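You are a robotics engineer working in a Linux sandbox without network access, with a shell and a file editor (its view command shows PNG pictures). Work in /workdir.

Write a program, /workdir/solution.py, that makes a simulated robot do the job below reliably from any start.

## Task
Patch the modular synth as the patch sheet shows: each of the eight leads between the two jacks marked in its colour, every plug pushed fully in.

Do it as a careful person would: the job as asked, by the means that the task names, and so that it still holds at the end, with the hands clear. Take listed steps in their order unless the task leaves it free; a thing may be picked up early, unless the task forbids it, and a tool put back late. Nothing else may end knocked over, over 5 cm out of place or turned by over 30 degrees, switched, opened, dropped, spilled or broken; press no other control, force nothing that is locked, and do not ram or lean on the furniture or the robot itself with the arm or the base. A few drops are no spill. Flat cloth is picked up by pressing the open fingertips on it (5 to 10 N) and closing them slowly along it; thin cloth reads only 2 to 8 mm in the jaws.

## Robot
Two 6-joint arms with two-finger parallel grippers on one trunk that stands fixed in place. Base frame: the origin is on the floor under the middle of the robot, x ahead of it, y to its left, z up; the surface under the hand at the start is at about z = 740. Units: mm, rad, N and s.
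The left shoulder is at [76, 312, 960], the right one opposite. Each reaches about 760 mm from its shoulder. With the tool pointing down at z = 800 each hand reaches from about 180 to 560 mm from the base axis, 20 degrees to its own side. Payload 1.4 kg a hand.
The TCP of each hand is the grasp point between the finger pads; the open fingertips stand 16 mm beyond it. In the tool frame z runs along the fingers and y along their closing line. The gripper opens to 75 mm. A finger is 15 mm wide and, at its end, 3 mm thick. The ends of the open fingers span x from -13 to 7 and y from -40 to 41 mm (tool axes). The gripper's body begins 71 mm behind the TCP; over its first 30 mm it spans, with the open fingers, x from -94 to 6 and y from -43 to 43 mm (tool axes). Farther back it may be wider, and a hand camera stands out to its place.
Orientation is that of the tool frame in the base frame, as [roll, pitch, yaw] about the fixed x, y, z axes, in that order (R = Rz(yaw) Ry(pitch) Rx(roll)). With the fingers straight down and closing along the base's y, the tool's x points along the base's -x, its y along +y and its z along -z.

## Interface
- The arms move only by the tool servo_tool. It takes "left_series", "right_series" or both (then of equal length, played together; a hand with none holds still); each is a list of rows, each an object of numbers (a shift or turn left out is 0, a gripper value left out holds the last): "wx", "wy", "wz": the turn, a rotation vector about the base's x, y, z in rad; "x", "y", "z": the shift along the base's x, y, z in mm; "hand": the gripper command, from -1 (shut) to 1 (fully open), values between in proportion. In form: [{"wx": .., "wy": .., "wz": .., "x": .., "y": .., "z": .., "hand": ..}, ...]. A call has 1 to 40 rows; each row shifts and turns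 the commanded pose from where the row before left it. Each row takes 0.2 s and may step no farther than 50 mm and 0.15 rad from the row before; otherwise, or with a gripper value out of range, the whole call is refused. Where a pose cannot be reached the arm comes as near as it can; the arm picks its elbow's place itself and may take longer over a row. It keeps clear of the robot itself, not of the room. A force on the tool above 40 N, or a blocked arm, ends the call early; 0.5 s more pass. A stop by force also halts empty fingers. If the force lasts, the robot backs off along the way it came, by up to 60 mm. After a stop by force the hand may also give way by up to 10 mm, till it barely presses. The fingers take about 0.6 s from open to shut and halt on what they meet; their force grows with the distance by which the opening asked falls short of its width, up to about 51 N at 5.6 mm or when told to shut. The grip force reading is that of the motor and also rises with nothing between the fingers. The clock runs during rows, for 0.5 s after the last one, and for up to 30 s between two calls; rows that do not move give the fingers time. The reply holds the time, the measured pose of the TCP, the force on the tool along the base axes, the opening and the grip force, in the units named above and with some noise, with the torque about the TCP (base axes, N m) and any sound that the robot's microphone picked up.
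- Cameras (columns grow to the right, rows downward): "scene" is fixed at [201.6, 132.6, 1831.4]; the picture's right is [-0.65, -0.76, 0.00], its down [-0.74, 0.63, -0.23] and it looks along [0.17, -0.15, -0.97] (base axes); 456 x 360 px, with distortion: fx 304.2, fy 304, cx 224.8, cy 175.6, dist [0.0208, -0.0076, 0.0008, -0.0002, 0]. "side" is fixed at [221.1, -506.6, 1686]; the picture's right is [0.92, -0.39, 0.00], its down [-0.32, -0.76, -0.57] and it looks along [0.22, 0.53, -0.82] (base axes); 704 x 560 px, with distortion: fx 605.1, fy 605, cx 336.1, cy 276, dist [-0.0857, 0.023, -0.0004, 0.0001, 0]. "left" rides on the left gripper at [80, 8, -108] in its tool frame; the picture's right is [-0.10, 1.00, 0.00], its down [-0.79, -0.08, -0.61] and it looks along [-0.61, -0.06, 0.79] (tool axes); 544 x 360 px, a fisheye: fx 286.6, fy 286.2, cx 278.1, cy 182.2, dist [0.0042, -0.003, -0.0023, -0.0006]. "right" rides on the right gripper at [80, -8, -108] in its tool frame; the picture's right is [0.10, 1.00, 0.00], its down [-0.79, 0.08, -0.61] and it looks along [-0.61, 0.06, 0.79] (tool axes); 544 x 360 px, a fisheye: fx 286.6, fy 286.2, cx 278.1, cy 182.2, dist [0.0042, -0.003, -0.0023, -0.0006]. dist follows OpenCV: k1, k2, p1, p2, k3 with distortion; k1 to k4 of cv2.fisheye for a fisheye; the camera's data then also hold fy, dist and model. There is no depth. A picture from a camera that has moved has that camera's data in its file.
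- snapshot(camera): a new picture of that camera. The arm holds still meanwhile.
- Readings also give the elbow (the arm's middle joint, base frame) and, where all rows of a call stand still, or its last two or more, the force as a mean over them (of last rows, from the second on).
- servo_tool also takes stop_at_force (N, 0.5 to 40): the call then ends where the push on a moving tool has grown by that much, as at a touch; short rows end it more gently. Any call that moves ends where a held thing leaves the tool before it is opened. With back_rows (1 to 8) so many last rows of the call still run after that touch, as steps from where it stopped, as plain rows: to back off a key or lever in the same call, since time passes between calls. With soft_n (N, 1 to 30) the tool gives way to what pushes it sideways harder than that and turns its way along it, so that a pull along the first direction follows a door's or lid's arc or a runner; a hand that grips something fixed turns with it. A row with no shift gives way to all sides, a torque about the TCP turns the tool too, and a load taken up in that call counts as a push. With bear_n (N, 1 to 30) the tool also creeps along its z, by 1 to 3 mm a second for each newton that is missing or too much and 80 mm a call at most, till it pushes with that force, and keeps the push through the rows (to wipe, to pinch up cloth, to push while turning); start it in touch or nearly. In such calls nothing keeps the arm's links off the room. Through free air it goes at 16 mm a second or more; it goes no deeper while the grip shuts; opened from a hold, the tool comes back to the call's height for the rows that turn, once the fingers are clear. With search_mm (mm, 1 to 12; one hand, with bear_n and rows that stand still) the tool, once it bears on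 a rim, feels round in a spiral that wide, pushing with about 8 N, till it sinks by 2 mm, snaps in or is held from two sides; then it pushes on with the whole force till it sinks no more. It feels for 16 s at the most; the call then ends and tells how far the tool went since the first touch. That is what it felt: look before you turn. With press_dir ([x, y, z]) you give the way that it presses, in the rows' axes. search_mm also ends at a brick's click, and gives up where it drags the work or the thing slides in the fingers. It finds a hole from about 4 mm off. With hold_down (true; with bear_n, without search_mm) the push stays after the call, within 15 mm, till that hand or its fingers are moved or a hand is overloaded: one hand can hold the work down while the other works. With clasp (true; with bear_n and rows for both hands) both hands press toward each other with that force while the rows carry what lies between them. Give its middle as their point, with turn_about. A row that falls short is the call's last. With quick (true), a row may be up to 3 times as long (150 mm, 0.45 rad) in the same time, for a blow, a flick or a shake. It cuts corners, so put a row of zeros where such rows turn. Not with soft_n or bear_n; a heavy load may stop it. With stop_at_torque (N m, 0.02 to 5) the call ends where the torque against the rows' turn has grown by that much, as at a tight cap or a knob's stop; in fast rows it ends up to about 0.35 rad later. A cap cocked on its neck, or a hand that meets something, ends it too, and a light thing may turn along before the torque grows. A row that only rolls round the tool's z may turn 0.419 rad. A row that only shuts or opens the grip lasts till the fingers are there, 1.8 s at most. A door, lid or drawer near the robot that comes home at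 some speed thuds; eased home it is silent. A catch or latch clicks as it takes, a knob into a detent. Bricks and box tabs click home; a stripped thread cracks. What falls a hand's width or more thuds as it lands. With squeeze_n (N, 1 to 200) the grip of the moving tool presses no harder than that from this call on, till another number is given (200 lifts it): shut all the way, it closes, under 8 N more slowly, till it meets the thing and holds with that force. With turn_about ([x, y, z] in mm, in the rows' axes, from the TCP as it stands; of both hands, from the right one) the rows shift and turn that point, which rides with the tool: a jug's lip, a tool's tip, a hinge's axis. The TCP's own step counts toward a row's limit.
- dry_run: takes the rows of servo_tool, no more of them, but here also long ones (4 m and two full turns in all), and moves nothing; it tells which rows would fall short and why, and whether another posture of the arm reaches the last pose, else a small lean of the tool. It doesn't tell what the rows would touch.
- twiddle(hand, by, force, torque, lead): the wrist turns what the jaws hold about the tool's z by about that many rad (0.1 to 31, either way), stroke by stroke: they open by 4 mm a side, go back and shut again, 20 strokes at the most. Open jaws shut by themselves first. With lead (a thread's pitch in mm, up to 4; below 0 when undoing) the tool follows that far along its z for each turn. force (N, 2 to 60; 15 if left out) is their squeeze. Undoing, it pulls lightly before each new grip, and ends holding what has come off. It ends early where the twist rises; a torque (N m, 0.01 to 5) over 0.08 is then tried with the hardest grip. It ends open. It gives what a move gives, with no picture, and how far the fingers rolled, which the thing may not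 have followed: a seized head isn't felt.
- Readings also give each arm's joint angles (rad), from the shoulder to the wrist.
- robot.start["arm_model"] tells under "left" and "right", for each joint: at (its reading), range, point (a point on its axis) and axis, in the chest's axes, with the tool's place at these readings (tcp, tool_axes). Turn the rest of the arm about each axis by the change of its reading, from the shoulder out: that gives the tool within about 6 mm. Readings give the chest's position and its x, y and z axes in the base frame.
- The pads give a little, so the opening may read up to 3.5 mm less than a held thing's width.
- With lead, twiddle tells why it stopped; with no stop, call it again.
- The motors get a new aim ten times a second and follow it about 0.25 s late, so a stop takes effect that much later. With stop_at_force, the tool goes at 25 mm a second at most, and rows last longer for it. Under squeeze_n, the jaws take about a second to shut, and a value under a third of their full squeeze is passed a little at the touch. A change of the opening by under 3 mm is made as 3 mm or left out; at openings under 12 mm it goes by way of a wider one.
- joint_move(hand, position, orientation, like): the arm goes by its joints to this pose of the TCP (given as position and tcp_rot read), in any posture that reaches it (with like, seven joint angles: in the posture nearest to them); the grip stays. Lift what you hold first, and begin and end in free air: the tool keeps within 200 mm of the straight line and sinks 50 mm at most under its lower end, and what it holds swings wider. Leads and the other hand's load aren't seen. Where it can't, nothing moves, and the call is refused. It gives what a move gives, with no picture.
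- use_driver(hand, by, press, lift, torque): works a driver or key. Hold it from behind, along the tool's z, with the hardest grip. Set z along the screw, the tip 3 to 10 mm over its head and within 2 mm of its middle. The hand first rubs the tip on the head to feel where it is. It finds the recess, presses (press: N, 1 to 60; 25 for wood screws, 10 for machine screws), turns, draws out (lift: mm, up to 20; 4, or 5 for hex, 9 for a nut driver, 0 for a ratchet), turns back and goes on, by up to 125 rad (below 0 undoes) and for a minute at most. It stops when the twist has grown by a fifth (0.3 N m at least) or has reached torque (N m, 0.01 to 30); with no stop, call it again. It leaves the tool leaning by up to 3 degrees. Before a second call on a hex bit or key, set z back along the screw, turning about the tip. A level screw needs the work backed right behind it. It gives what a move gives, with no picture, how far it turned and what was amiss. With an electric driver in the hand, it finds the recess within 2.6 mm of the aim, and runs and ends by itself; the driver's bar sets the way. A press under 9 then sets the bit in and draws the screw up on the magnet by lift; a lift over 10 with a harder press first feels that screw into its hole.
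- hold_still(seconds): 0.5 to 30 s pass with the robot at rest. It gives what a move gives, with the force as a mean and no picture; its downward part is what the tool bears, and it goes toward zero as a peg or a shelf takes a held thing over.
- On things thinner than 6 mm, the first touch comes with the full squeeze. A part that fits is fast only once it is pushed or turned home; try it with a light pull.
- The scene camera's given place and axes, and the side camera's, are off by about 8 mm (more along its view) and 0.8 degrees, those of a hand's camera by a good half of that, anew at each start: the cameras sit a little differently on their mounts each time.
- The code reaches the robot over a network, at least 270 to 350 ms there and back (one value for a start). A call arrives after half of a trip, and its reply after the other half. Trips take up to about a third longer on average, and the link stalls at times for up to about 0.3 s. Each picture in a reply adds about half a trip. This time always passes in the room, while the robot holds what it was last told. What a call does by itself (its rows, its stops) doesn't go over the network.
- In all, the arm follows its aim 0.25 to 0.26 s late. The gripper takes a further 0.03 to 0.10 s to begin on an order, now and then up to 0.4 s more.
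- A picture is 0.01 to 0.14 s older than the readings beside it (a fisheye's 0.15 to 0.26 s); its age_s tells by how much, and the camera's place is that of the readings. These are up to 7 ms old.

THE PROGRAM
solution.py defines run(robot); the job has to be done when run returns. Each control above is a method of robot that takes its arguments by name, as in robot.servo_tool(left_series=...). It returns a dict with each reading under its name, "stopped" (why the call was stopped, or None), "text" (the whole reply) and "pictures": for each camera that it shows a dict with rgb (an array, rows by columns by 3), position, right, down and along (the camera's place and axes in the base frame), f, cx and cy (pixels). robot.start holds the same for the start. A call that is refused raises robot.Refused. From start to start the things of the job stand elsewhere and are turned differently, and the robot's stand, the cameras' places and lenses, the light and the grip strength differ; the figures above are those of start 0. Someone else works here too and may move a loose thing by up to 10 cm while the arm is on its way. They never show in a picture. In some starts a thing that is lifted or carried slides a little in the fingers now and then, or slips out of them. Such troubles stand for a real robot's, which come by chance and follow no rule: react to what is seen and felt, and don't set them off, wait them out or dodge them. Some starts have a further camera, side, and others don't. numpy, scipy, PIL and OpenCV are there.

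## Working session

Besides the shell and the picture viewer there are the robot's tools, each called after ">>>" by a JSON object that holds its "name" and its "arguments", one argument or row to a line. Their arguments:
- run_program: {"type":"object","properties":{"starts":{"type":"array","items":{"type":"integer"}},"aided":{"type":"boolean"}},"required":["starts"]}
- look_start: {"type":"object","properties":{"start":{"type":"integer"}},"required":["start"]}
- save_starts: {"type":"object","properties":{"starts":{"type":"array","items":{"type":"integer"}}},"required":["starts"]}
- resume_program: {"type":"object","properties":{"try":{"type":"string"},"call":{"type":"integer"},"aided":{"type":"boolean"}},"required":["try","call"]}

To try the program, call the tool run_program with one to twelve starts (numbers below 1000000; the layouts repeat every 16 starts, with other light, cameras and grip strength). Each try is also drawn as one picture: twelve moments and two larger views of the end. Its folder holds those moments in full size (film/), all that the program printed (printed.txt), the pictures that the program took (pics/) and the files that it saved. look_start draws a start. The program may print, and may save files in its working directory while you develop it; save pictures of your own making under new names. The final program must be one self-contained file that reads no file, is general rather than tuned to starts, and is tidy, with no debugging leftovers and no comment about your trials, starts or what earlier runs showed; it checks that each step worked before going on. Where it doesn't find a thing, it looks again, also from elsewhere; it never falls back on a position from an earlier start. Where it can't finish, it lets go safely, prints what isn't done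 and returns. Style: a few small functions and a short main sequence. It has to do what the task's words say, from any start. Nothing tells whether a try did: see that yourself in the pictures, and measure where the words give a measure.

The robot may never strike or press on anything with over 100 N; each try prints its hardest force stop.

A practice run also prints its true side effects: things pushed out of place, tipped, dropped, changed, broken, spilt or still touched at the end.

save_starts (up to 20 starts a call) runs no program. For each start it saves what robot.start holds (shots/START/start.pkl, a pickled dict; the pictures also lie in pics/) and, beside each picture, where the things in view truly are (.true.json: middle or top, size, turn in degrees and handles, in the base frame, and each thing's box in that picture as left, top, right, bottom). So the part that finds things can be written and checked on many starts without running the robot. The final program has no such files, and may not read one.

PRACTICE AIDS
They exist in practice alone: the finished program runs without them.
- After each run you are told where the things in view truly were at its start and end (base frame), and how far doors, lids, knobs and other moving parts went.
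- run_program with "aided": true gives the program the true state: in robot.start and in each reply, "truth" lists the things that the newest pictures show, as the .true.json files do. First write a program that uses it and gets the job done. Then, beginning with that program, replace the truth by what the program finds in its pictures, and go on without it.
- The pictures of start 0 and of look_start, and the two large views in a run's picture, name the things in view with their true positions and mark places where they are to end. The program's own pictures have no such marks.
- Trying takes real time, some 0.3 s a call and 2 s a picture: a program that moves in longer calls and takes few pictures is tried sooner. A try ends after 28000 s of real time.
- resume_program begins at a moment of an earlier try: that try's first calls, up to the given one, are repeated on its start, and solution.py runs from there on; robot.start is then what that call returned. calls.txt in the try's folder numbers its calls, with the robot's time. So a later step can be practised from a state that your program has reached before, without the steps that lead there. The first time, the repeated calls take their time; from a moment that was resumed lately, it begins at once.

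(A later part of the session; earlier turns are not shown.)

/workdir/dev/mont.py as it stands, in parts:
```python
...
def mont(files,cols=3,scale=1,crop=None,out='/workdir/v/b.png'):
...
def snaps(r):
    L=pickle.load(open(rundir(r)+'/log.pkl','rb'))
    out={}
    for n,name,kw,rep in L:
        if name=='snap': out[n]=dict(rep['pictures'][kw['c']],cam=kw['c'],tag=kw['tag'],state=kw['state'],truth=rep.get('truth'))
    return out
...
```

```bash
cd /workdir; ls; ls src dev runs; wc -l src/*.py dev/*.py; cat src/a_geom.py src/b_view.py
```

```text
dev
pics
runs
shots
solution.py
src
start0
v
dev:
D15.pkl
S5.pkl
S5b.pkl
base.py
cam.py
e10.py
e11.py
e12.py
e13.py
e2.py
e3.py
e4.py
e5.py
e6.py
e7.py
e8.py
e9.py
kin.py
lib.py
mont.py
panel.png
t1.py
t10.py
t11.py
t12.py
t13.py
t14.py
t15.py
t2.py
t3.py
t4.py
t5.py
t6.py
t7.py
t8.py
t9.py
trk.py
util.py

runs:
002_start1
003_start0
004_start0
005_start0
006_start0
007_start0
008_start0
009_start0
010_start0
011_start0
012_start0
013_start0
014_start0
015_start1
015_start2
015_start3
015_start4
015_start5
015_start6
015_start7
015_start8
016_start1
016_start4

src:
a_geom.py
b_view.py
c_panel.py
  117 src/a_geom.py
  101 src/b_view.py
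  164 src/c_panel.py
   72 dev/base.py
   39 dev/cam.py
   12 dev/e10.py
   13 dev/e11.py
   12 dev/e12.py
   19 dev/e13.py
   13 dev/e2.py
   20 dev/e3.py
   10 dev/e4.py
   14 dev/e5.py
   13 dev/e6.py
   20 dev/e7.py
   13 dev/e8.py
   13 dev/e9.py
   25 dev/kin.py
   13 dev/lib.py
   29 dev/mont.py
   18 dev/t1.py
   18 dev/t10.py
   25 dev/t11.py
   17 dev/t12.py
   14 dev/t13.py
   24 dev/t14.py
   11 dev/t15.py
   20 dev/t2.py
   46 dev/t3.py
   12 dev/t4.py
   18 dev/t5.py
   17 dev/t6.py
   12 dev/t7.py
   15 dev/t8.py
   23 dev/t9.py
   68 dev/trk.py
   15 dev/util.py
 1105 total
import cv2
import numpy as np
from scipy.spatial.transform import Rotation

SIDE = {'left': 1.0, 'right': -1.0}
OTHER = {'left': 'right', 'right': 'left'}
UP = np.array([0.0, 0.0, 1.0])
TABLE = 740.0
PANEL = 790.0
RNG = np.random.default_rng(0)


# ---------------------------------------------------------------- geometry

def norm(v):
    return np.linalg.norm(v, axis=-1)


def unit(v):
    v = np.asarray(v, float)
    return v / np.maximum(norm(v), 1e-12)[..., None]


def turn(w):
    return Rotation.from_rotvec(w).as_matrix()


def rotvec(R):
    return Rotation.from_matrix(R).as_rotvec()


def about(axis, angle):
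    angle = np.asarray(angle, float)
    R = np.zeros(angle.shape + (3, 3))
    i, j = (axis + 1) % 3, (axis + 2) % 3
    R[..., axis, axis] = 1
    R[..., i, i] = R[..., j, j] = np.cos(angle)
    R[..., j, i] = np.sin(angle)
    R[..., i, j] = -np.sin(angle)
    return R


def heading(angle):
    return np.stack([np.cos(angle), np.sin(angle), 0 * np.asarray(angle)], -1)


def grid(*axes):
    return [a.ravel() for a in np.meshgrid(*axes, indexing='ij')]


def maximise(score, spread, rounds=7, count=300):
    """Cross-entropy search around zero; score takes one candidate in each row."""
    spread = np.asarray(spread, float)
    mean, cov = np.zeros(len(spread)), np.diag(spread ** 2)
    best = mean
    for i in range(rounds):
        x = np.vstack([best, RNG.multivariate_normal(mean, cov, count * (3 if i == 0 else 1))])
        value = score(x)
        top = np.argsort(-value)[:count // 10]
        best, mean = x[top[0]], x[top].mean(0)
        cov = 1.2 * np.cov(x[top].T) + np.diag(spread ** 2) * 1e-4
    return best, value[top[0]]


# ---------------------------------------------------------------- arm model

DOWN = np.diag([-1.0, 1.0, -1.0])
WRIST_TO_TCP = np.array([44.0, 0.0, 166.3])
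Q_LOW = np.array([-2.583, -1.535, 0.035, -1.535, 0.035, -2.059])
Q_HIGH = np.array([3.019, 2.059, 3.054, 1.535, 3.106, 2.059])


def leaning(azimuth, lean, roll=0.0):
    """Tool axes for fingers that lean toward an azimuth, the camera underneath."""
    return about(2, azimuth) @ about(0, roll) @ about(1, -np.asarray(lean)) @ DOWN


def forward(hand, q):
    """TCP, tool axes and the places of shoulder, elbow and both wrist joints."""
    s = SIDE[hand]
    R1 = about(2, -s * q[..., 0])
    R2 = R1 @ about(1, q[..., 1])
    R3 = R2 @ about(1, q[..., 2] - np.pi / 2)
    R4 = R3 @ about(1, q[..., 3] - np.pi / 2)
    R = R4 @ about(0, s * (q[..., 4] - np.pi / 2)) @ about(2, s * q[..., 5]) @ DOWN
    shoulder = np.array([60, 300 * s, 960.1]) + R1 @ [20, 0, 0]
    elbow = shoulder + R2 @ [0, 0, 264]
    pitch = elbow + R3 @ [245, 0, 60]
    wrist = pitch + R4 @ [0, 0, -74]
    return wrist + R @ WRIST_TO_TCP, R, np.stack([shoulder, elbow, pitch, wrist], -2)


def inverse(hand, p, R):
    """Joint angles for a tool pose, and the room left to the nearest limit (rad)."""
    s = SIDE[hand]
    w = p - R @ WRIST_TO_TCP - [60, 300 * s, 960.1]
    azimuth = np.arctan2(w[..., 1], w[..., 0])
    M = about(2, -azimuth) @ R @ DOWN
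    pitch = np.arctan2(M[..., 0, 2], M[..., 2, 2])
    yaw = -np.arcsin(np.clip(M[..., 1, 2], -1, 1))
    roll = np.arctan2(M[..., 1, 0], M[..., 1, 1])
    r = np.hypot(w[..., 0], w[..., 1]) - 20 + 74 * np.sin(pitch)
    z = w[..., 2] + 74 * np.cos(pitch)
    span, forearm = np.hypot(r, z), np.hypot(245, 60)
    upper = np.arctan2(r, z) - np.arccos(np.clip((span ** 2 + 264 ** 2 - forearm ** 2) / (528 * span), -1, 1))
    lower = np.arctan2(60, 245) - np.arctan2(z - 264 * np.cos(upper), r - 264 * np.sin(upper))
    q = np.stack([-s * azimuth, upper, lower - upper + np.pi / 2, pitch - lower + np.pi / 2,
                  s * yaw + np.pi / 2, s * roll], -1)
    return q, np.minimum(np.minimum(q - Q_LOW, Q_HIGH - q).min(-1), (264 + forearm - span) / 100)


def jacobian(hand, q, point):
    """Motion (mm, rad) of a point that rides on the tool, for each joint."""
    p, R, _ = forward(hand, q)
    ps, Rs, _ = forward(hand, q + 1e-5 * np.eye(6))
    return np.c_[ps + Rs @ (R.T @ (point - p)) - point, rotvec(Rs @ R.T)].T / 1e-5


# ---------------------------------------------------------------- pictures

def sample(image, uv):
    """Bilinear values at pixel positions of any shape; zero outside the image."""
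    flat = np.asarray(uv, np.float32).reshape(-1, 2)
    padded = np.zeros((-(-len(flat) // 512) * 512, 2), np.float32)
    padded[:len(flat)] = flat
    values = cv2.remap(image, padded.reshape(-1, 512, 2), None, cv2.INTER_LINEAR)
    return values.reshape((-1,) + image.shape[2:])[:len(flat)].reshape(uv.shape[:-1] + image.shape[2:])


class View:
    """A fisheye picture with the camera's place t and axes R."""

    def __init__(self, picture, t, R):
        self.rgb = picture['rgb'].astype(np.float32)
        self.focal = np.array([picture['f'], picture['fy']])
        self.centre = np.array([picture['cx'], picture['cy']])
        self.dist = np.r_[picture['dist'][::-1], 1.0]
        self.grey = np.log(self.rgb.mean(2) + 20)
        self.clear = np.ones(self.grey.shape, np.float32)
        self.t, self.R = t, R

    def pixel(self, X):
        r = np.hypot(X[..., 0], X[..., 1]) + 1e-9
        angle = np.arctan2(r, X[..., 2])
        return self.centre + self.focal * X[..., :2] * (angle * np.polyval(self.dist, angle ** 2) / r)[..., None]

    def project(self, X):
        return self.pixel((X - self.t) @ self.R)

    def ray(self, uv):
        xy = (np.asarray(uv, float) - self.centre) / self.focal
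        r = norm(xy) + 1e-9
        angle = r
        for _ in range(6):
            angle = r / np.polyval(self.dist, angle ** 2)
        return np.concatenate([xy * (np.sin(angle) / r)[..., None], np.cos(angle)[..., None]], -1) @ self.R.T

    def at_height(self, uv, z):
        ray = self.ray(uv)
        return self.t + ray * ((z - self.t[2]) / ray[..., 2])[..., None]


def fit_regions(view, X, tone, pivot, shift, lean):
    """Camera pose in which the points X best show their light (1) or dark (-1) tone."""
    image = np.dstack([cv2.GaussianBlur(view.grey, (0, 0), 1.2), view.clear])
    spread = np.array([lean] * 3 + [shift] * 3)

    def poses(x):
        D = turn(x[..., :3])
        return pivot + D @ (view.t - pivot) + x[..., 3:], D @ view.R

    def score(x):
        t, R = poses(x)
        values = sample(image, view.pixel((X - t[:, None]) @ R))
        return correlation(values[..., 0], tone, values[..., 1] > 0.99) - 0.004 * ((x / spread) ** 2).sum(1)

    best, value = maximise(score, spread)
    view.t, view.R = poses(best)
    return value


def correlation(values, tone, seen):
    count = np.maximum(seen.sum(-1, keepdims=True), 1)
    a = (values - (values * seen).sum(-1, keepdims=True) / count) * seen
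    b = (tone - (tone * seen).sum(-1, keepdims=True) / count) * seen
    return (a * b).sum(-1) / np.sqrt((a * a).sum(-1) * (b * b).sum(-1) + 1e-6) * np.minimum(count[..., 0] / 90, 1)


def fit_edges(view, X, along, lighter, shift=20.0, lean=0.1, reaches=(6, 4, 3, 2, 2)):
    """Refines the camera pose on known edges; gives the numbers of edge points met and in sight."""
    smooth = cv2.GaussianBlur(view.rgb.mean(2), (0, 0), 0.7)
    slope = np.dstack([cv2.Sobel(smooth, -1, 1, 0), cv2.Sobel(smooth, -1, 0, 1)]) / 8
    t0, R0 = view.t, view.R
    prior = np.diag([lean ** -2] * 3 + [shift ** -2] * 3)
    for reach in reaches:
        uv = view.project(X)
        normal = unit((view.project(X + along) - uv)[:, ::-1] * [1, -1])
        normal *= np.sign(((view.project(X + lighter) - uv) * normal).sum(1))[:, None]
        steps = np.arange(-reach - 1, reach + 1.1, 0.5)
        rise = (sample(slope, uv[:, None] + steps[:, None] * normal[:, None]) * normal[:, None]).sum(2)
        peak = rise[:, 1:-1].argmax(1) + 1
        a, b, c = (rise[np.arange(len(X)), peak + k] for k in (-1, 0, 1))
        goal = uv + normal * (steps[peak] + 0.25 * (a - c) / np.minimum(a - 2 * b + c, -1e-6))[:, None]
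        seen = sample(view.clear, uv) > 0.99
        found = seen & (b > 0.04 * (sample(smooth, goal) + 20)) & (b >= a) & (b >= c)
        for _ in range(4):
            Y = (X - view.t) @ view.R
            uv = view.pixel(Y)
            miss = ((goal - uv) * normal).sum(1)
            D = np.stack([((view.pixel(Y + 0.01 * e) - uv) * normal).sum(1) * 100 for e in np.eye(3)], 1)
            J = np.c_[np.cross(D, Y), -D @ view.R.T]
            weight = 4 * found / (1 + (4 * miss / reach) ** 2) ** 2
            view.information = J.T @ (J * weight[:, None]) + prior
            step = np.linalg.solve(view.information,
                                   J.T @ (weight * miss) + prior @ np.r_[rotvec(view.R.T @ R0), t0 - view.t])
            view.t, view.R = view.t + step[3:], view.R @ turn(step[:3])
    return (found & (np.abs(miss) < 0.8)).sum(), seen.sum()
```

```bash
cd /workdir; cat src/c_panel.py; cat dev/lib.py dev/mont.py
```

```text
# ---------------------------------------------------------------- the hand in its own camera

def nominal_mount(hand):
    s = SIDE[hand]
    R = np.array([[-0.0976 * s, -0.787, -0.6092], [0.9952, -0.0772 * s, -0.0597 * s], [0, -0.612, 0.7908]])
    return np.array([80, 8 * s, -108.0]), Rotation.from_matrix(R).as_matrix()


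def fit_mount(hand, pictures):
    """The camera's true place on the gripper, from the outline of the open fingers."""
    z = np.arange(14, -31, -2.0)
    outer = np.interp(-z, [-14, -10, -5, 0, 10, 20, 30], [40.1, 40.8, 41.7, 42.4, 44.4, 48.2, 52.45])
    back = np.interp(-z, [-14, -10, 0, 30], [-7, -11, -18.9, -36.9])
    edges = []
    for s in (1, -1):
        for line, lighter in ((np.c_[7 + 0 * z, s * outer, z], s), (np.c_[back, s * 37.5 + 0 * z, z], -s)):
            edges += [(*p, *a, 0, lighter, 0) for p, a in zip(line, unit(np.gradient(line, axis=0)))]
        edges += [(x, s * 37.5, 16, 1, 0, 0, 0, -s, 0.5) for x in (-3, 0, 3)]
        edges += [(7, s * 38.6, 16, 0, 1, 0, 0, 0, 1)] * 4
    X, along, lighter = np.split(np.array(edges), 3, axis=1)
    view = View(dict(pictures[0], rgb=np.max([p['rgb'] for p in pictures], axis=0)), *nominal_mount(hand))
    fit_regions(view, np.r_[X + 2 * lighter, X + 5 * lighter, X - 1.2 * lighter],
                np.repeat([1, 1, -1], len(X)), view.t, 7, 0.01)
    met, seen = fit_edges(view, X, along, lighter, 10, 0.01, (4, 3, 2, 2))
    return (view.t, view.R) if met > 0.6 * seen else None


def gripper_mask(view, opening):
    """Marks the pixels that the fingers and the gripper's body hide; the view is in tool axes."""
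    clear = np.zeros(view.grey.shape, np.float32)
    clear[3:300, 3:-3] = 1
    for s in (1, -1):
        outline = [(7, 16, 3), (-5, 16, 2), (7, 0, 6), (7, -20, 12), (-31, -20, 8), (7, -40, 23), (7, -62, 30),
                   (-60, -50, 20)]
        corners = np.array([(x, s * (opening / 2 + y), z) for x, z, thick in outline for y in (0, thick)])
        cv2.fillConvexPoly(clear, cv2.convexHull(view.project(corners).astype(np.int32)), 0)
    cv2.fillConvexPoly(clear, cv2.convexHull(view.project(np.array(
        [(x, y, z) for x in (8, -60) for y in (-55, 55) for z in (-58, -80)])).astype(np.int32)), 0)
    return cv2.erode(clear, np.ones((3, 3)))


# ---------------------------------------------------------------- the synth's panel

MODULE = 56.0
ROWS = (-45.4, -10.7)
DARK_MODULES = (1, 4)
NUT = 2.0


def module_tone(y):
    return np.where(np.isin((3 * MODULE - y) // MODULE, DARK_MODULES), -1.0, 1.0)


def panel_regions():
    """Points of the panel and of its black front wall, with their tone."""
    x, y = grid([-60, -52, -39, -34, -24, -18, -3, 6, 15, 52, 60], np.arange(-164.5, 168, 7))
    tone = module_tone(y) * np.where((x > -55) & (x < -28), -1, 1)
    wall_y, wall_z = grid(np.arange(-160, 161, 14.0), [-4, -14, -30])
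    return (np.r_[np.c_[x, y, 0 * x], np.c_[0 * wall_y - 66, wall_y, wall_z]], np.r_[tone, -np.ones(len(wall_y))])


def panel_edges():
    """Points on the panel's edges, each with the edge's direction and its lighter side."""
    edges = []
    for y in np.add.outer((np.arange(6) - 2.5) * MODULE, np.arange(-21, 22, 6)).ravel():
        tone = module_tone(y)
        edges += [(-28.0, y, 0, 0, 1, 0, tone, 0, 0), (-55.7, y, 0, 0, 1, 0, -tone, 0, 0)]
        if tone > 0:
            edges.append((-64.2, y, 0, 0, 1, 0, 1, 0, 0))
    for y in MODULE * np.array([-3, -2, -1, 1, 2, 3]):
        lighter = np.sign(module_tone(y + 1) - module_tone(y - 1)) if abs(y) < 150 else -np.sign(y)
        edges += [(x, y, 0, 1, 0, 0, 0, lighter, 0) for x in np.r_[-62, -59, -23:62:5]]
    return np.split(np.array(edges, float), 3, axis=1)


def search_panel(view, xs, height, slope, scale):
    """Rough place and axes of the panel, or of its drawing, wherever it is in the picture."""
    X, tone = panel_regions()
    X, tone = scale * X[X[:, 2] == 0][::5], tone[X[:, 2] == 0][::5]
    image = np.dstack([cv2.GaussianBlur(view.grey, (0, 0), 2), view.clear])
    places = np.stack(grid(xs, np.arange(-330, 331, 9.0), [height]), 1)
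    found = []
    for yaw in np.radians(np.arange(-30, 31, 4)):
        axes = about(2, yaw) @ about(1, -slope)
        values = sample(image, view.project(places[:, None] + X @ axes.T))
        likeness = correlation(values[..., 0], tone, values[..., 1] > 0.99)
        found.append((likeness.max(), places[likeness.argmax()], axes))
    return max(found, key=lambda f: f[0])[1:]


def register(view, frame, shift, lean, scale=1.0):
    """Moves the view's camera to where the panel in that frame says it is; tells whether that worked."""
    place, axes = frame
    t0, R0 = view.t, view.R
    X, tone = panel_regions()
    used = (X[:, 2] == 0) | (scale == 1)
    points, along, lighter = panel_edges()
    if shift > 2:
        fit_regions(view, place + scale * X[used] @ axes.T, tone[used], view.t + 130 * view.R[:, 2], shift, lean)
    view.met, seen = fit_edges(view, place + scale * points @ axes.T, along @ axes.T, lighter @ axes.T, shift, lean)
    if view.met < max(30, 0.4 * seen):
        view.t, view.R, view.met = t0, R0, 0
    return view.met > 0


def locate_panel(view, xs, height, slope=0.0, scale=1.0):
    """The frame of the panel, or of its drawing, as this view's camera sees it; None if it doesn't."""
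    place, axes = search_panel(view, xs, height, slope, scale)
    t0, R0 = view.t, view.R
    register(view, (place, axes), 12, 0.05, scale)
    back, t = R0 @ view.R.T, view.t
    view.t, view.R = t0, R0
    return (t0 + back @ (place - t), back @ axes) if view.met > 150 else None


def jack_place(jack):
    row, column = jack
    return np.array([ROWS[row], (5.5 - column) * MODULE / 2, NUT])


# ---------------------------------------------------------------- colours and the patch sheet

CHROMA = {'red': (1.0, 0.55), 'orange': (0.52, 0.82), 'yellow': (0.05, 1.1), 'green': (-0.74, 0.14),
          'blue': (-0.42, -0.72), 'purple': (0.34, -0.52), 'pink': (0.46, -0.04)}
COLOURS = (*CHROMA, 'black')
SHEET_SLOPE, SHEET_SCALE = np.radians(60), 1.195


def chroma(rgb):
    r, g, b = np.moveaxis(np.log(rgb + 12), -1, 0)
    return np.stack([r - g, (r + g) / 2 - b], -1)


def likeness_to(colour, tint):
    """0 for no trace of the colour, 1 for its full strength."""
    aim = np.array(CHROMA[colour])
    along = tint @ unit(aim)
    across = np.abs(tint @ unit([aim[1], -aim[0]]))
    return along / norm(aim) * np.clip(2 - across / (0.07 + 0.16 * np.abs(along)), 0, 1)


def read_sheet(view, frame):
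    """The two jacks of each colour, as (row, column); None unless every mark is plain to see."""
    place, axes = frame
    jacks = [(row, column) for row in (0, 1) for column in range(12)]
    ring = heading(np.arange(12) * np.pi / 6)
    dots = SHEET_SCALE * np.array([jack_place(j) * [1, 1, 0] for j in jacks])[:, None]
    inner, middle, outer = (view.project(place + (dots + r * ring) @ axes.T) for r in (2.0, 3.8, 7.6))
    if sample(view.clear, outer).min() < 0.5:
        return None
    rim = np.median(sample(view.rgb, outer), 1)
    white = np.median(chroma(rim[np.argsort(-rim.sum(1))[:12]]), 0)
    tint = chroma(sample(view.rgb, inner).mean(1)) - white
    marks = {colour: likeness_to(colour, tint) for colour in CHROMA}
    marks['black'] = (np.median(sample(view.grey, outer), 1) - sample(view.grey, middle).mean(1)) * (norm(tint) < 0.3)
    patch = {}
    for colour, strength in marks.items():
        order = np.argsort(-strength)
        if strength[order[1]] < max(0.25, 1.4 * strength[order[2]]):
            return None
        patch[colour] = sorted(jacks[i] for i in order[:2])
    return patch if len({j for pair in patch.values() for j in pair}) == 2 * len(COLOURS) else None

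import glob,pickle,sys
for f in sorted(glob.glob('/workdir/src/[a-y]_*.py')): exec(compile(open(f).read(),f,'exec'))
np.set_printoptions(precision=2,suppress=True,linewidth=200)
from mont import mont,snaps,rundir
def start(s): return pickle.load(open(f'/workdir/shots/{s}/start.pkl','rb'))
def given(p):
    u,_,v=np.linalg.svd(np.array([p['right'],p['down'],p['along']],float).T); return np.array(p['position'],float),u@v
def rpose(st,h): return np.array(st[h+'_position']),Rotation.from_euler('xyz',st[h+'_tcp_rot']).as_matrix()
def draw(im,uv,s,col=(255,0,0),r=1):
    for u in np.asarray(uv).reshape(-1,2):
        if np.abs(u).max()<5000: cv2.circle(im,tuple(((u+.5)*s*16-8).astype(int)),int(r*16),col,-1,cv2.LINE_AA,4)
    return im
def big(rgb,s): return cv2.resize(np.clip(rgb,0,255).astype(np.uint8),None,fx=s,fy=s,interpolation=cv2.INTER_CUBIC)
import sys,glob,os
from PIL import Image, ImageDraw
def mont(files,cols=3,scale=1,crop=None,out='/workdir/v/b.png'):
    ims=[]
    for f in files:
        im=Image.open(f).convert('RGB') if isinstance(f,str) else Image.fromarray(f)
        if crop: im=im.crop(crop)
        im=im.resize((int(im.width*scale),int(im.height*scale)),Image.LANCZOS)
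        if isinstance(f,str): ImageDraw.Draw(im).text((3,3),os.path.basename(f)[:-4],fill=(255,0,0))
        ims.append(im)
    w=max(i.width for i in ims); h=max(i.height for i in ims); cols=min(cols,len(ims))
    W=Image.new('RGB',(w*cols,h*((len(ims)+cols-1)//cols)))
    for i,im in enumerate(ims): W.paste(im,((i%cols)*w,(i//cols)*h))
    W.save(out)
def rundir(r):
    r=str(r).split(':'); return sorted(glob.glob(f'/workdir/runs/{int(r[0]):03d}_start'+(r[1] if len(r)>1 else '*')))[-1]
import pickle
def snaps(r):
    L=pickle.load(open(rundir(r)+'/log.pkl','rb'))
    out={}
    for n,name,kw,rep in L:
        if name=='snap': out[n]=dict(rep['pictures'][kw['c']],cam=kw['c'],tag=kw['tag'],state=kw['state'],truth=rep.get('truth'))
    return out
if __name__=='__main__':
    import cv2
    S=snaps(sys.argv[1]); ns=[int(n) for n in sys.argv[2].split(',')] if sys.argv[2]!='all' else list(S)
    crop=tuple(map(int,sys.argv[5].split(','))) if len(sys.argv)>5 else None
    fs=[cv2.putText(S[n]['rgb'].copy(),str(n),((crop[0] if crop else 0)+3,(crop[1] if crop else 0)+12),0,.4,(255,0,0)) for n in ns]
    mont(fs,int(sys.argv[3]) if len(sys.argv)>3 else 3,float(sys.argv[4]) if len(sys.argv)>4 else 1,crop)
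```

```bash
cd /workdir; cat dev/base.py dev/util.py; for e in 7 8 9 10 11 12 13; do echo "--- e$e"; cat dev/e$e.py; done
```

```text
import numpy as np, cv2, pickle, time, sys
from scipy.spatial.transform import Rotation as Rot
np.set_printoptions(precision=2,suppress=True,linewidth=200)
SIDE={'left':1.,'right':-1.}
QLO=np.array([-2.583,-1.535,0.035,-1.535,0.035,-2.059]); QHI=np.array([3.019,2.059,3.054,1.535,3.106,2.059])
def unit(v):
    v=np.asarray(v,float); return v/np.maximum(np.linalg.norm(v,axis=-1,keepdims=True),1e-12)
def turn(w): return Rot.from_rotvec(w).as_matrix()
def logm(R): return Rot.from_matrix(R).as_rotvec()
def about(axis,a):
    a=np.asarray(a,float); c,s=np.cos(a),np.sin(a); R=np.zeros(a.shape+(3,3)); i,j=(axis+1)%3,(axis+2)%3
    R[...,axis,axis]=1; R[...,i,i]=R[...,j,j]=c; R[...,j,i]=s; R[...,i,j]=-s; return R
DOWN=np.diag([-1.,1,-1])
def tilted(az,tilt,roll=0.):
    """azimuth of the lean, lean (positive: camera underneath)"""
    return about(2,np.radians(az))@about(0,np.radians(roll))@about(1,-np.radians(tilt))@DOWN
def fk(h,q):
    s=SIDE[h]; q=np.asarray(q,float); R1=about(2,-s*q[...,0]); R2=R1@about(1,q[...,1]); R3=R2@about(1,q[...,2]-np.pi/2); R4=R3@about(1,q[...,3]-np.pi/2)
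    R=R4@about(0,s*(q[...,4]-np.pi/2))@about(2,s*q[...,5])@DOWN
    sh=np.array([60,300*s,960.1])+R1@[20,0,0]; el=sh+R2@[0,0,264]; w4=el+R3@[245,0,60]; w=w4+R4@[0,0,-74]
    return w+R@[44,0,166.3],R,np.stack([sh,el,w4,w],-2)
def ik(h,p,R):
    s=SIDE[h]; w=p-R@[44,0,166.3]-[60,300*s,960.1]; az=np.arctan2(w[...,1],w[...,0])
    M=about(2,-az)@R@DOWN
    b=-np.arcsin(np.clip(M[...,1,2],-1,1)); a=np.arctan2(M[...,0,2],M[...,2,2]); c=np.arctan2(M[...,1,0],M[...,1,1])
    r=np.hypot(w[...,0],w[...,1])-20+74*np.sin(a); z=w[...,2]+74*np.cos(a); d=np.hypot(r,z); L=np.hypot(245,60)
    k=(d*d+264**2-L*L)/(2*d*264)
    q2=np.arctan2(r,z)-np.arccos(np.clip(k,-1,1))
    t=np.arctan2(60,245)-np.arctan2(z-264*np.cos(q2),r-264*np.sin(q2))
    q=np.stack([-s*az,q2,t-q2+np.pi/2,a-t+np.pi/2,s*b+np.pi/2,s*c],-1)
    return q,np.minimum(np.minimum(q-QLO,QHI-q).min(-1),(264+L-d)/100)
class Rig:
    def __init__(s,robot):
        s.robot=robot; s.r=robot.start; s.log=[]; s.n=0
    def pose(s,h): return np.array(s.r[h+'_position']),Rot.from_euler('xyz',s.r[h+'_tcp_rot']).as_matrix()
    def q(s,h): return ik(h,*s.pose(h))[0]
    def call(s,name='servo_tool',**kw):
        t=time.time(); s.r=getattr(s.robot,name)(**kw); s.n+=1; s.log.append((s.n,name,kw,s.r))
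        if s.r['stopped']: print('  stopped:',s.r['stopped'])
        return s.r
    def rows(s,h,poses,hand=None):
        out=[]; p0,R0=s.pose(h)
        for p,R in poses:
            row=dict(zip(('x','y','z','wx','wy','wz'),map(float,np.r_[p-p0,logm(R@R0.T)]))); p0,R0=p,R
            if hand is not None: row['hand']=hand/37.5-1
            out.append(row)
        return out
    def line(s,h,p,R=None,step=30,hand=None,still=0,**kw):
        p0,R0=s.pose(h); R=R0 if R is None else R; p=np.array(p,float); w=logm(R@R0.T)
        n=int(max(1,np.ceil(np.linalg.norm(p-p0)/step),np.ceil(np.linalg.norm(w)/.12)))
        rows=s.rows(h,[(p0+(p-p0)*t,turn(w*t)@R0) for t in np.arange(1,n+1)/n]+[(p,R)]*still,hand)
        for i in range(0,len(rows),40): s.call(**{h+'_series':rows[i:i+40]},**kw)
        return s.r
    def swing(s,h,p,R,hand=None):
        p=np.array(p,float); q1,m=ik(h,p,R)
        if m<0.02: print('UNREACHABLE',h,p,q1,m); return False
        q0=s.q(h); n=2
        while True:
            P,RR,_=fk(h,q0+(q1-q0)*np.linspace(0,1,n)[:,None])
            if np.linalg.norm(np.diff(P,axis=0),axis=1).max()<35 and np.linalg.norm(logm(RR[1:]@RR[:-1].transpose(0,2,1)),axis=1).max()<.13: break
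            n+=1
        rows=s.rows(h,list(zip(P[1:],RR[1:])),hand)
        for i in range(0,len(rows),40): s.call(**{h+'_series':rows[i:i+40]})
        e=s.pose(h)[0]-p
        if np.linalg.norm(e)>5: print('  off',h,e)
        return True
    def snap(s,c,tag=''):
        r=s.robot.snapshot(camera=c); s.n+=1; s.log.append((s.n,'snap',dict(c=c,tag=tag,state={k:v for k,v in s.r.items() if k not in('text','truth','pictures')}),r)); 
        if tag: print('snap',s.n,c,tag)
        s.truth=r.get('truth')
        return r['pictures'][c]
    def save(s): pickle.dump(s.log,open('log.pkl','wb'))
def tr(g,c):
    print('   ',[(t['centre'],t.get('tilt'),t.get('yaw')) for t in g.truth or [] if t['name'].startswith(c) and 'plug' in t['name']])
def st(g,h,tag=''): print(tag,g.n,'t',g.r['time'],g.r[h+'_position'],'F',g.r[h+'_force'],'open',g.r[h+'_opening'],g.r[h+'_grip_force'],round(time.time()-T0,1))
T0=time.time()
def jac(h,q,pt):
    p,R,_=fk(h,q); l=R.T@(pt-p); P,RR,_=fk(h,q+1e-5*np.eye(6))
    return np.c_[(P+RR@l-pt)/1e-5/1000,logm(RR@R.T)/1e-5].T
def qread(g,h): return np.array(g.r[h+'_joint angles'])[[0,1,3,4,5,6]]
def tau(g,h):
    p,R=g.pose(h); return jac(h,g.q(h),p).T@np.r_[g.r[h+'_force'],g.r[h+'_moment']]
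def qmove(g,h,q0,q1,n=1,still=0,**kw):
    P,RR,_=fk(h,q0+(q1-q0)*np.linspace(0,1,n+1)[:,None])
    rows=[dict(zip(('x','y','z','wx','wy','wz'),map(float,np.r_[P[i+1]-P[i],logm(RR[i+1]@RR[i].T)]))) for i in range(n)]
    return g.call(**{h+'_series':rows+[{'x':0}]*still},**kw)
np.set_printoptions(precision=3)
--- e7
G=np.array([-2,0,11.7])
def run(robot):
    g=Rig(robot); h='left'
    g.call('hold_still',seconds=.5); st(g,h); print(g.pose(h)[1])
    p,R=g.pose(h); g.line(h,p+[0,0,60],R)
    az=-15; R=tilted(az,45); e=about(2,np.radians(az))@[1,0,0]; z=np.array([0,0,1.]); L=25.7
    T=np.array([425,190,740.])
    def P(th,dz=0,R=R): return T+L*(np.cos(th)*z-np.sin(th)*e)-R@G+dz*z
    th0=np.radians(-15)
    g.swing(h,P(th0,110),R); g.line(h,P(th0,25),R); st(g,h); g.snap(h); tr(g,'red')
    g.swing('right',[440,40,800],tilted(50,25)); g.snap('right')
    g.line(h,P(th0,-15),R,step=3,stop_at_force=3); st(g,h,'touch'); g.snap(h); g.snap('right'); tr(g,'red')
    p=g.pose(h)[0]; T[:]+=p-P(th0); print('T',T)
    g.call(left_series=[{'z':-2}],squeeze_n=15); st(g,h,'soft'); g.snap(h); tr(g,'red')
    for a in range(4):
        a0,a1=np.radians([-15+10*a,-5+10*a]); d=P(a1)-P(a0)
        g.call(left_series=[dict(x=d[0]/2,y=d[1]/2,z=d[2]/2)]*2); st(g,h,'arc'); g.snap(h); g.snap('right'); tr(g,'red')
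    g.call(left_series=[{'z':0}]*3,squeeze_n=200); st(g,h,'hard'); g.snap(h); tr(g,'red')
    g.call(left_series=[{'z':10}]*2); st(g,h,'up'); g.snap(h); g.snap('right'); tr(g,'red')
    g.save()
--- e8
G=np.array([-2,0,11.7])
def run(robot):
    g=Rig(robot); h='left'
    g.call('hold_still',seconds=.5); st(g,h)
    az=-15; e=about(2,np.radians(az))@[1,0,0]; z=np.array([0,0,1.]); L=25.7
    def mv(d,n=2,**k): g.call(left_series=[dict(x=d[0]/n,y=d[1]/n,z=d[2]/n)]*n,**k)
    for sq,dz in((15,5),(8,0),(8,4),(4,0)):
        mv(-dz*z,squeeze_n=sq); st(g,h,'press'); g.snap(h); tr(g,'red')
        for a in range(2):
            mv(-6*e); st(g,h,'arc'); g.snap(h); tr(g,'red')
    g.call(left_series=[{'z':0}]*3,squeeze_n=200); st(g,h,'hard'); g.snap(h); tr(g,'red')
    g.call(left_series=[{'z':10}]*2); st(g,h,'up'); g.snap(h); tr(g,'red')
    g.save()
--- e9
def run(robot):
    g=Rig(robot); h='left'
    g.call('hold_still',seconds=.5); st(g,h); g.snap(h); g.snap('right'); tr(g,'red')
    Kj=np.array([300,300,400,14,14,14.]); tip=np.array([-2,0,11.7])+25.7*np.array([.866,0,.5])
    p0,R0=g.pose(h); q0=g.q(h); Jm=jac(h,q0,p0+R0@tip)
    # the command lies 3.4 mm under the hand; take that as the start
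    qc=ik(h,p0+[-2.1,0,-3.4],turn([0,np.radians(.9),0])@R0)[0]
    for F in (3,6,9,12,15,18,21,24):
        q1=q0+Jm.T@np.r_[0,0,-F,0,0,0]/Kj; qmove(g,h,qc,q1,2,0); qc=q1
        p,R=g.pose(h); print(F,'tip',(p+R@tip-p0-R0@tip).round(1),'rot',np.degrees(logm(R@R0.T)).round(1),'F',g.r[h+'_force'],[l for l in g.r['text'].split('\n') if 'sound' in l or 'hear' in l],end='')
        g.snap('right'); g.snap(h); tr(g,'red')
        if g.r['stopped']: break
    g.save()
--- e10
def run(robot):
    g=Rig(robot); h='left'
    g.call('hold_still',seconds=.5); st(g,h); print(g.r['text'][-600:])
    Kj=np.array([300,300,400,14,14,14.]); tip=np.array([-2,0,11.7])+25.7*np.array([.866,0,.5])
    p0,R0=g.pose(h); q0=g.q(h); Jm=jac(h,q0,p0+R0@tip)
    qc=q0+Jm.T@np.r_[-3,0,-15,0,0,0]/Kj
    for i in range(1,8):
        q1=qc+Jm.T@np.r_[0,0,-2.5,0,0,0]/Kj+np.linalg.solve(Jm,np.r_[.0012,-.0003,-.0005,0,-.005,0]); qmove(g,h,qc,q1,2,0); qc=q1
        p,R=g.pose(h); print(i,'tip',(p+R@tip-p0-R0@tip).round(1),'rot',np.degrees(logm(R@R0.T)).round(1),'F',g.r[h+'_force'],[k for k in g.r if 'sound' in k],[l for l in g.r['text'].split('\n') if 'sound' in l or 'hear' in l or 'click' in l],end='')
        g.snap('right'); g.snap(h); tr(g,'red')
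        if g.r['stopped']: break
    g.save()
--- e11
def run(robot):
    g=Rig(robot); h='left'
    g.call('hold_still',seconds=.5); st(g,h)
    Kj=np.array([300,300,400,14,14,14.]); tip=np.array([-2,0,11.7])+25.7*np.array([.866,0,.5])
    p0,R0=g.pose(h); q0=g.q(h); Jm=jac(h,q0,p0+R0@tip)
    qc=q0+Jm.T@np.r_[-4,1,-16,0,0,0]/Kj
    q1=ik(h,p0+[9,-2,9],turn([0,-.04,0])@R0)[0]
    qmove(g,h,qc,q1,3,0); st(g,h,'relaxed'); g.snap(h); tr(g,'red')
    g.call(left_series=[{'hand':-.45}]); st(g,h,'open'); g.snap(h); tr(g,'red')
    p,R=g.pose(h); g.line(h,p+[-60,0,30],R); g.snap(h); g.snap('right'); tr(g,'red')
    g.line('right',g.pose('right')[0]+[-60,-60,60]); g.snap('right')
    g.swing(h,[440,170,900],tilted(-15,25)); g.snap(h); g.snap('side'); tr(g,'red'); print([t for t in g.truth if 'red s' in t['name']])
    g.save()
--- e12
def run(robot):
    g=Rig(robot)
    for h in SIDE:
        s=SIDE[h]
        g.swing(h,[380,330*s,930],tilted(0,8),75); g.snap(h,'V1')
        g.swing(h,[480,330*s,950],tilted(0,32),0); g.snap(h,'V2')
        g.swing(h,[470,100*s,920],tilted(-20*s,22),0); g.snap(h,'V3')
        g.swing(h,[540,60*s,950],tilted(-10*s,58),0); g.snap(h,'V4')
        g.swing(h,[400,200*s,850],tilted(-10*s,10),30); g.snap(h,'V5')
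        g.swing(h,[300,420*s,950],tilted(0,0),30)
    print('real',time.time()-T0, time.time())
    g.save()
--- e13
def run(robot):
    g=Rig(robot); h='left'; tip=np.array([20.3,0,24.5]); rng=np.random.default_rng(1)
    g.swing(h,[400,250,930],tilted(0,8),75); g.snap(h)
    R0=tilted(-25,50); T0_=np.array([520,50,835.]); g.swing(h,T0_-R0@tip+[0,0,50],R0,10); g.line(h,T0_-R0@tip,R0)
    def path(qs,still=0):
        P,RR,_=fk(h,np.array(qs)); rows=[dict(zip(('x','y','z','wx','wy','wz'),map(float,np.r_[P[i+1]-P[i],logm(RR[i+1]@RR[i].T)]))) for i in range(len(qs)-1)]
        g.call(left_series=rows+[{'x':0}]*still)
    D=np.array([.006,-.006,-.006,-.02,.02,.02])
    for mode in range(4):
        E=[]
        for i in range(9):
            T=T0_+rng.uniform(-1.5,1.5,3); q1=ik(h,T-R0@tip,R0)[0]; q0=g.q(h)
            if mode==0: path([q0,q1],1)
            if mode==1: path([q0,q1+D,q1+D,q1+D/2,q1],1)
            if mode==2: path([q0,q1+D,q1-D*.7,q1+D*.5,q1-D*.3,q1+D*.15,q1])
            if mode==3: path([q0,q1+2*D,q1+2*D,q1+D,q1+D/2,q1+D/4,q1],2)
            p,R=g.pose(h); E.append(np.r_[p+R@tip-T,np.degrees(g.q(h)-q1)]); g.snap(h)
        E=np.array(E); print(mode,'first',E[0],'\n rms',np.sqrt((E[1:]**2).mean(0)))
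    g.save()
```

View /workdir/start0/pics/000_side.png

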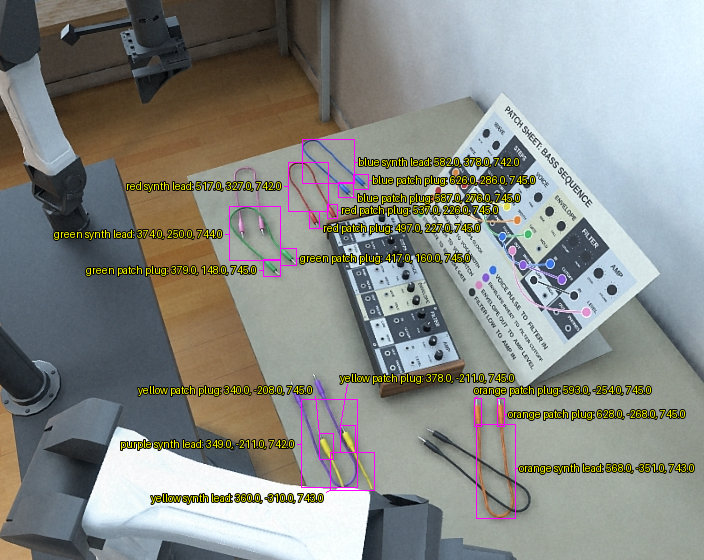

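```bash
cd /workdir/dev; python mont.py 15:3 2,4,6,10,13,15,17,21 3 1
```

```text
(no output)
```

View /workdir/v/b.png

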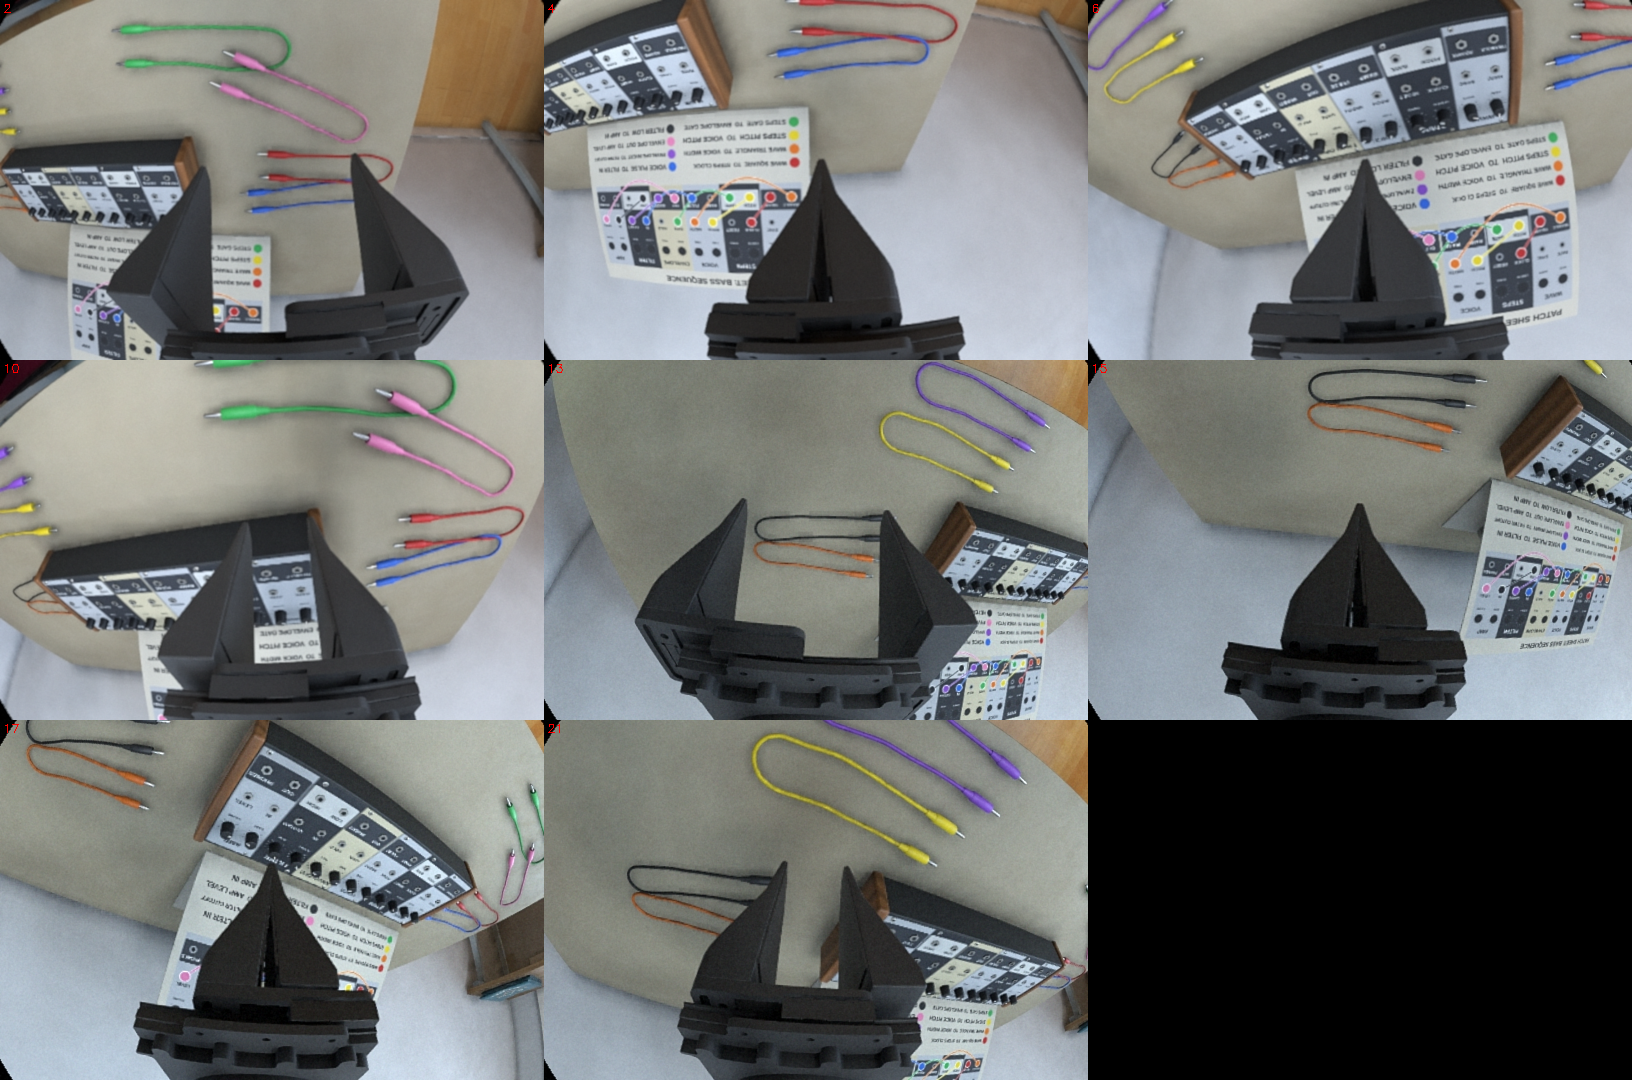

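```bash
cd /workdir/dev; python - <<'E'
from lib import *
for r in ('9','12','14'):
    S=snaps(r); print(r,[(n,s['cam']) for n,s in S.items()])
S=snaps('12'); S2=snaps('14')
k=list(S); k2=list(S2)
mont([S[k[0]]['rgb'],S[k[1]]['rgb']]+[S2[n]['rgb'] for n in k2 if S2[n]['cam']!='side'][1:5],2,1.5)
E
```

```text
9 [(4, 'right'), (6, 'right'), (8, 'right'), (11, 'right'), (13, 'right'), (16, 'right'), (18, 'right'), (21, 'right'), (23, 'right'), (26, 'right'), (28, 'right'), (31, 'right'), (33, 'right')]
12 [(2, 'left'), (3, 'right'), (5, 'right'), (6, 'left'), (8, 'right'), (9, 'left'), (11, 'right'), (12, 'left'), (14, 'right'), (15, 'left'), (17, 'right'), (18, 'left'), (20, 'right'), (21, 'left'), (23, 'right'), (24, 'left'), (26, 'right'), (27, 'left')]
14 [(3, 'left'), (5, 'left'), (7, 'left'), (8, 'right'), (10, 'right'), (12, 'left'), (13, 'side')]
```

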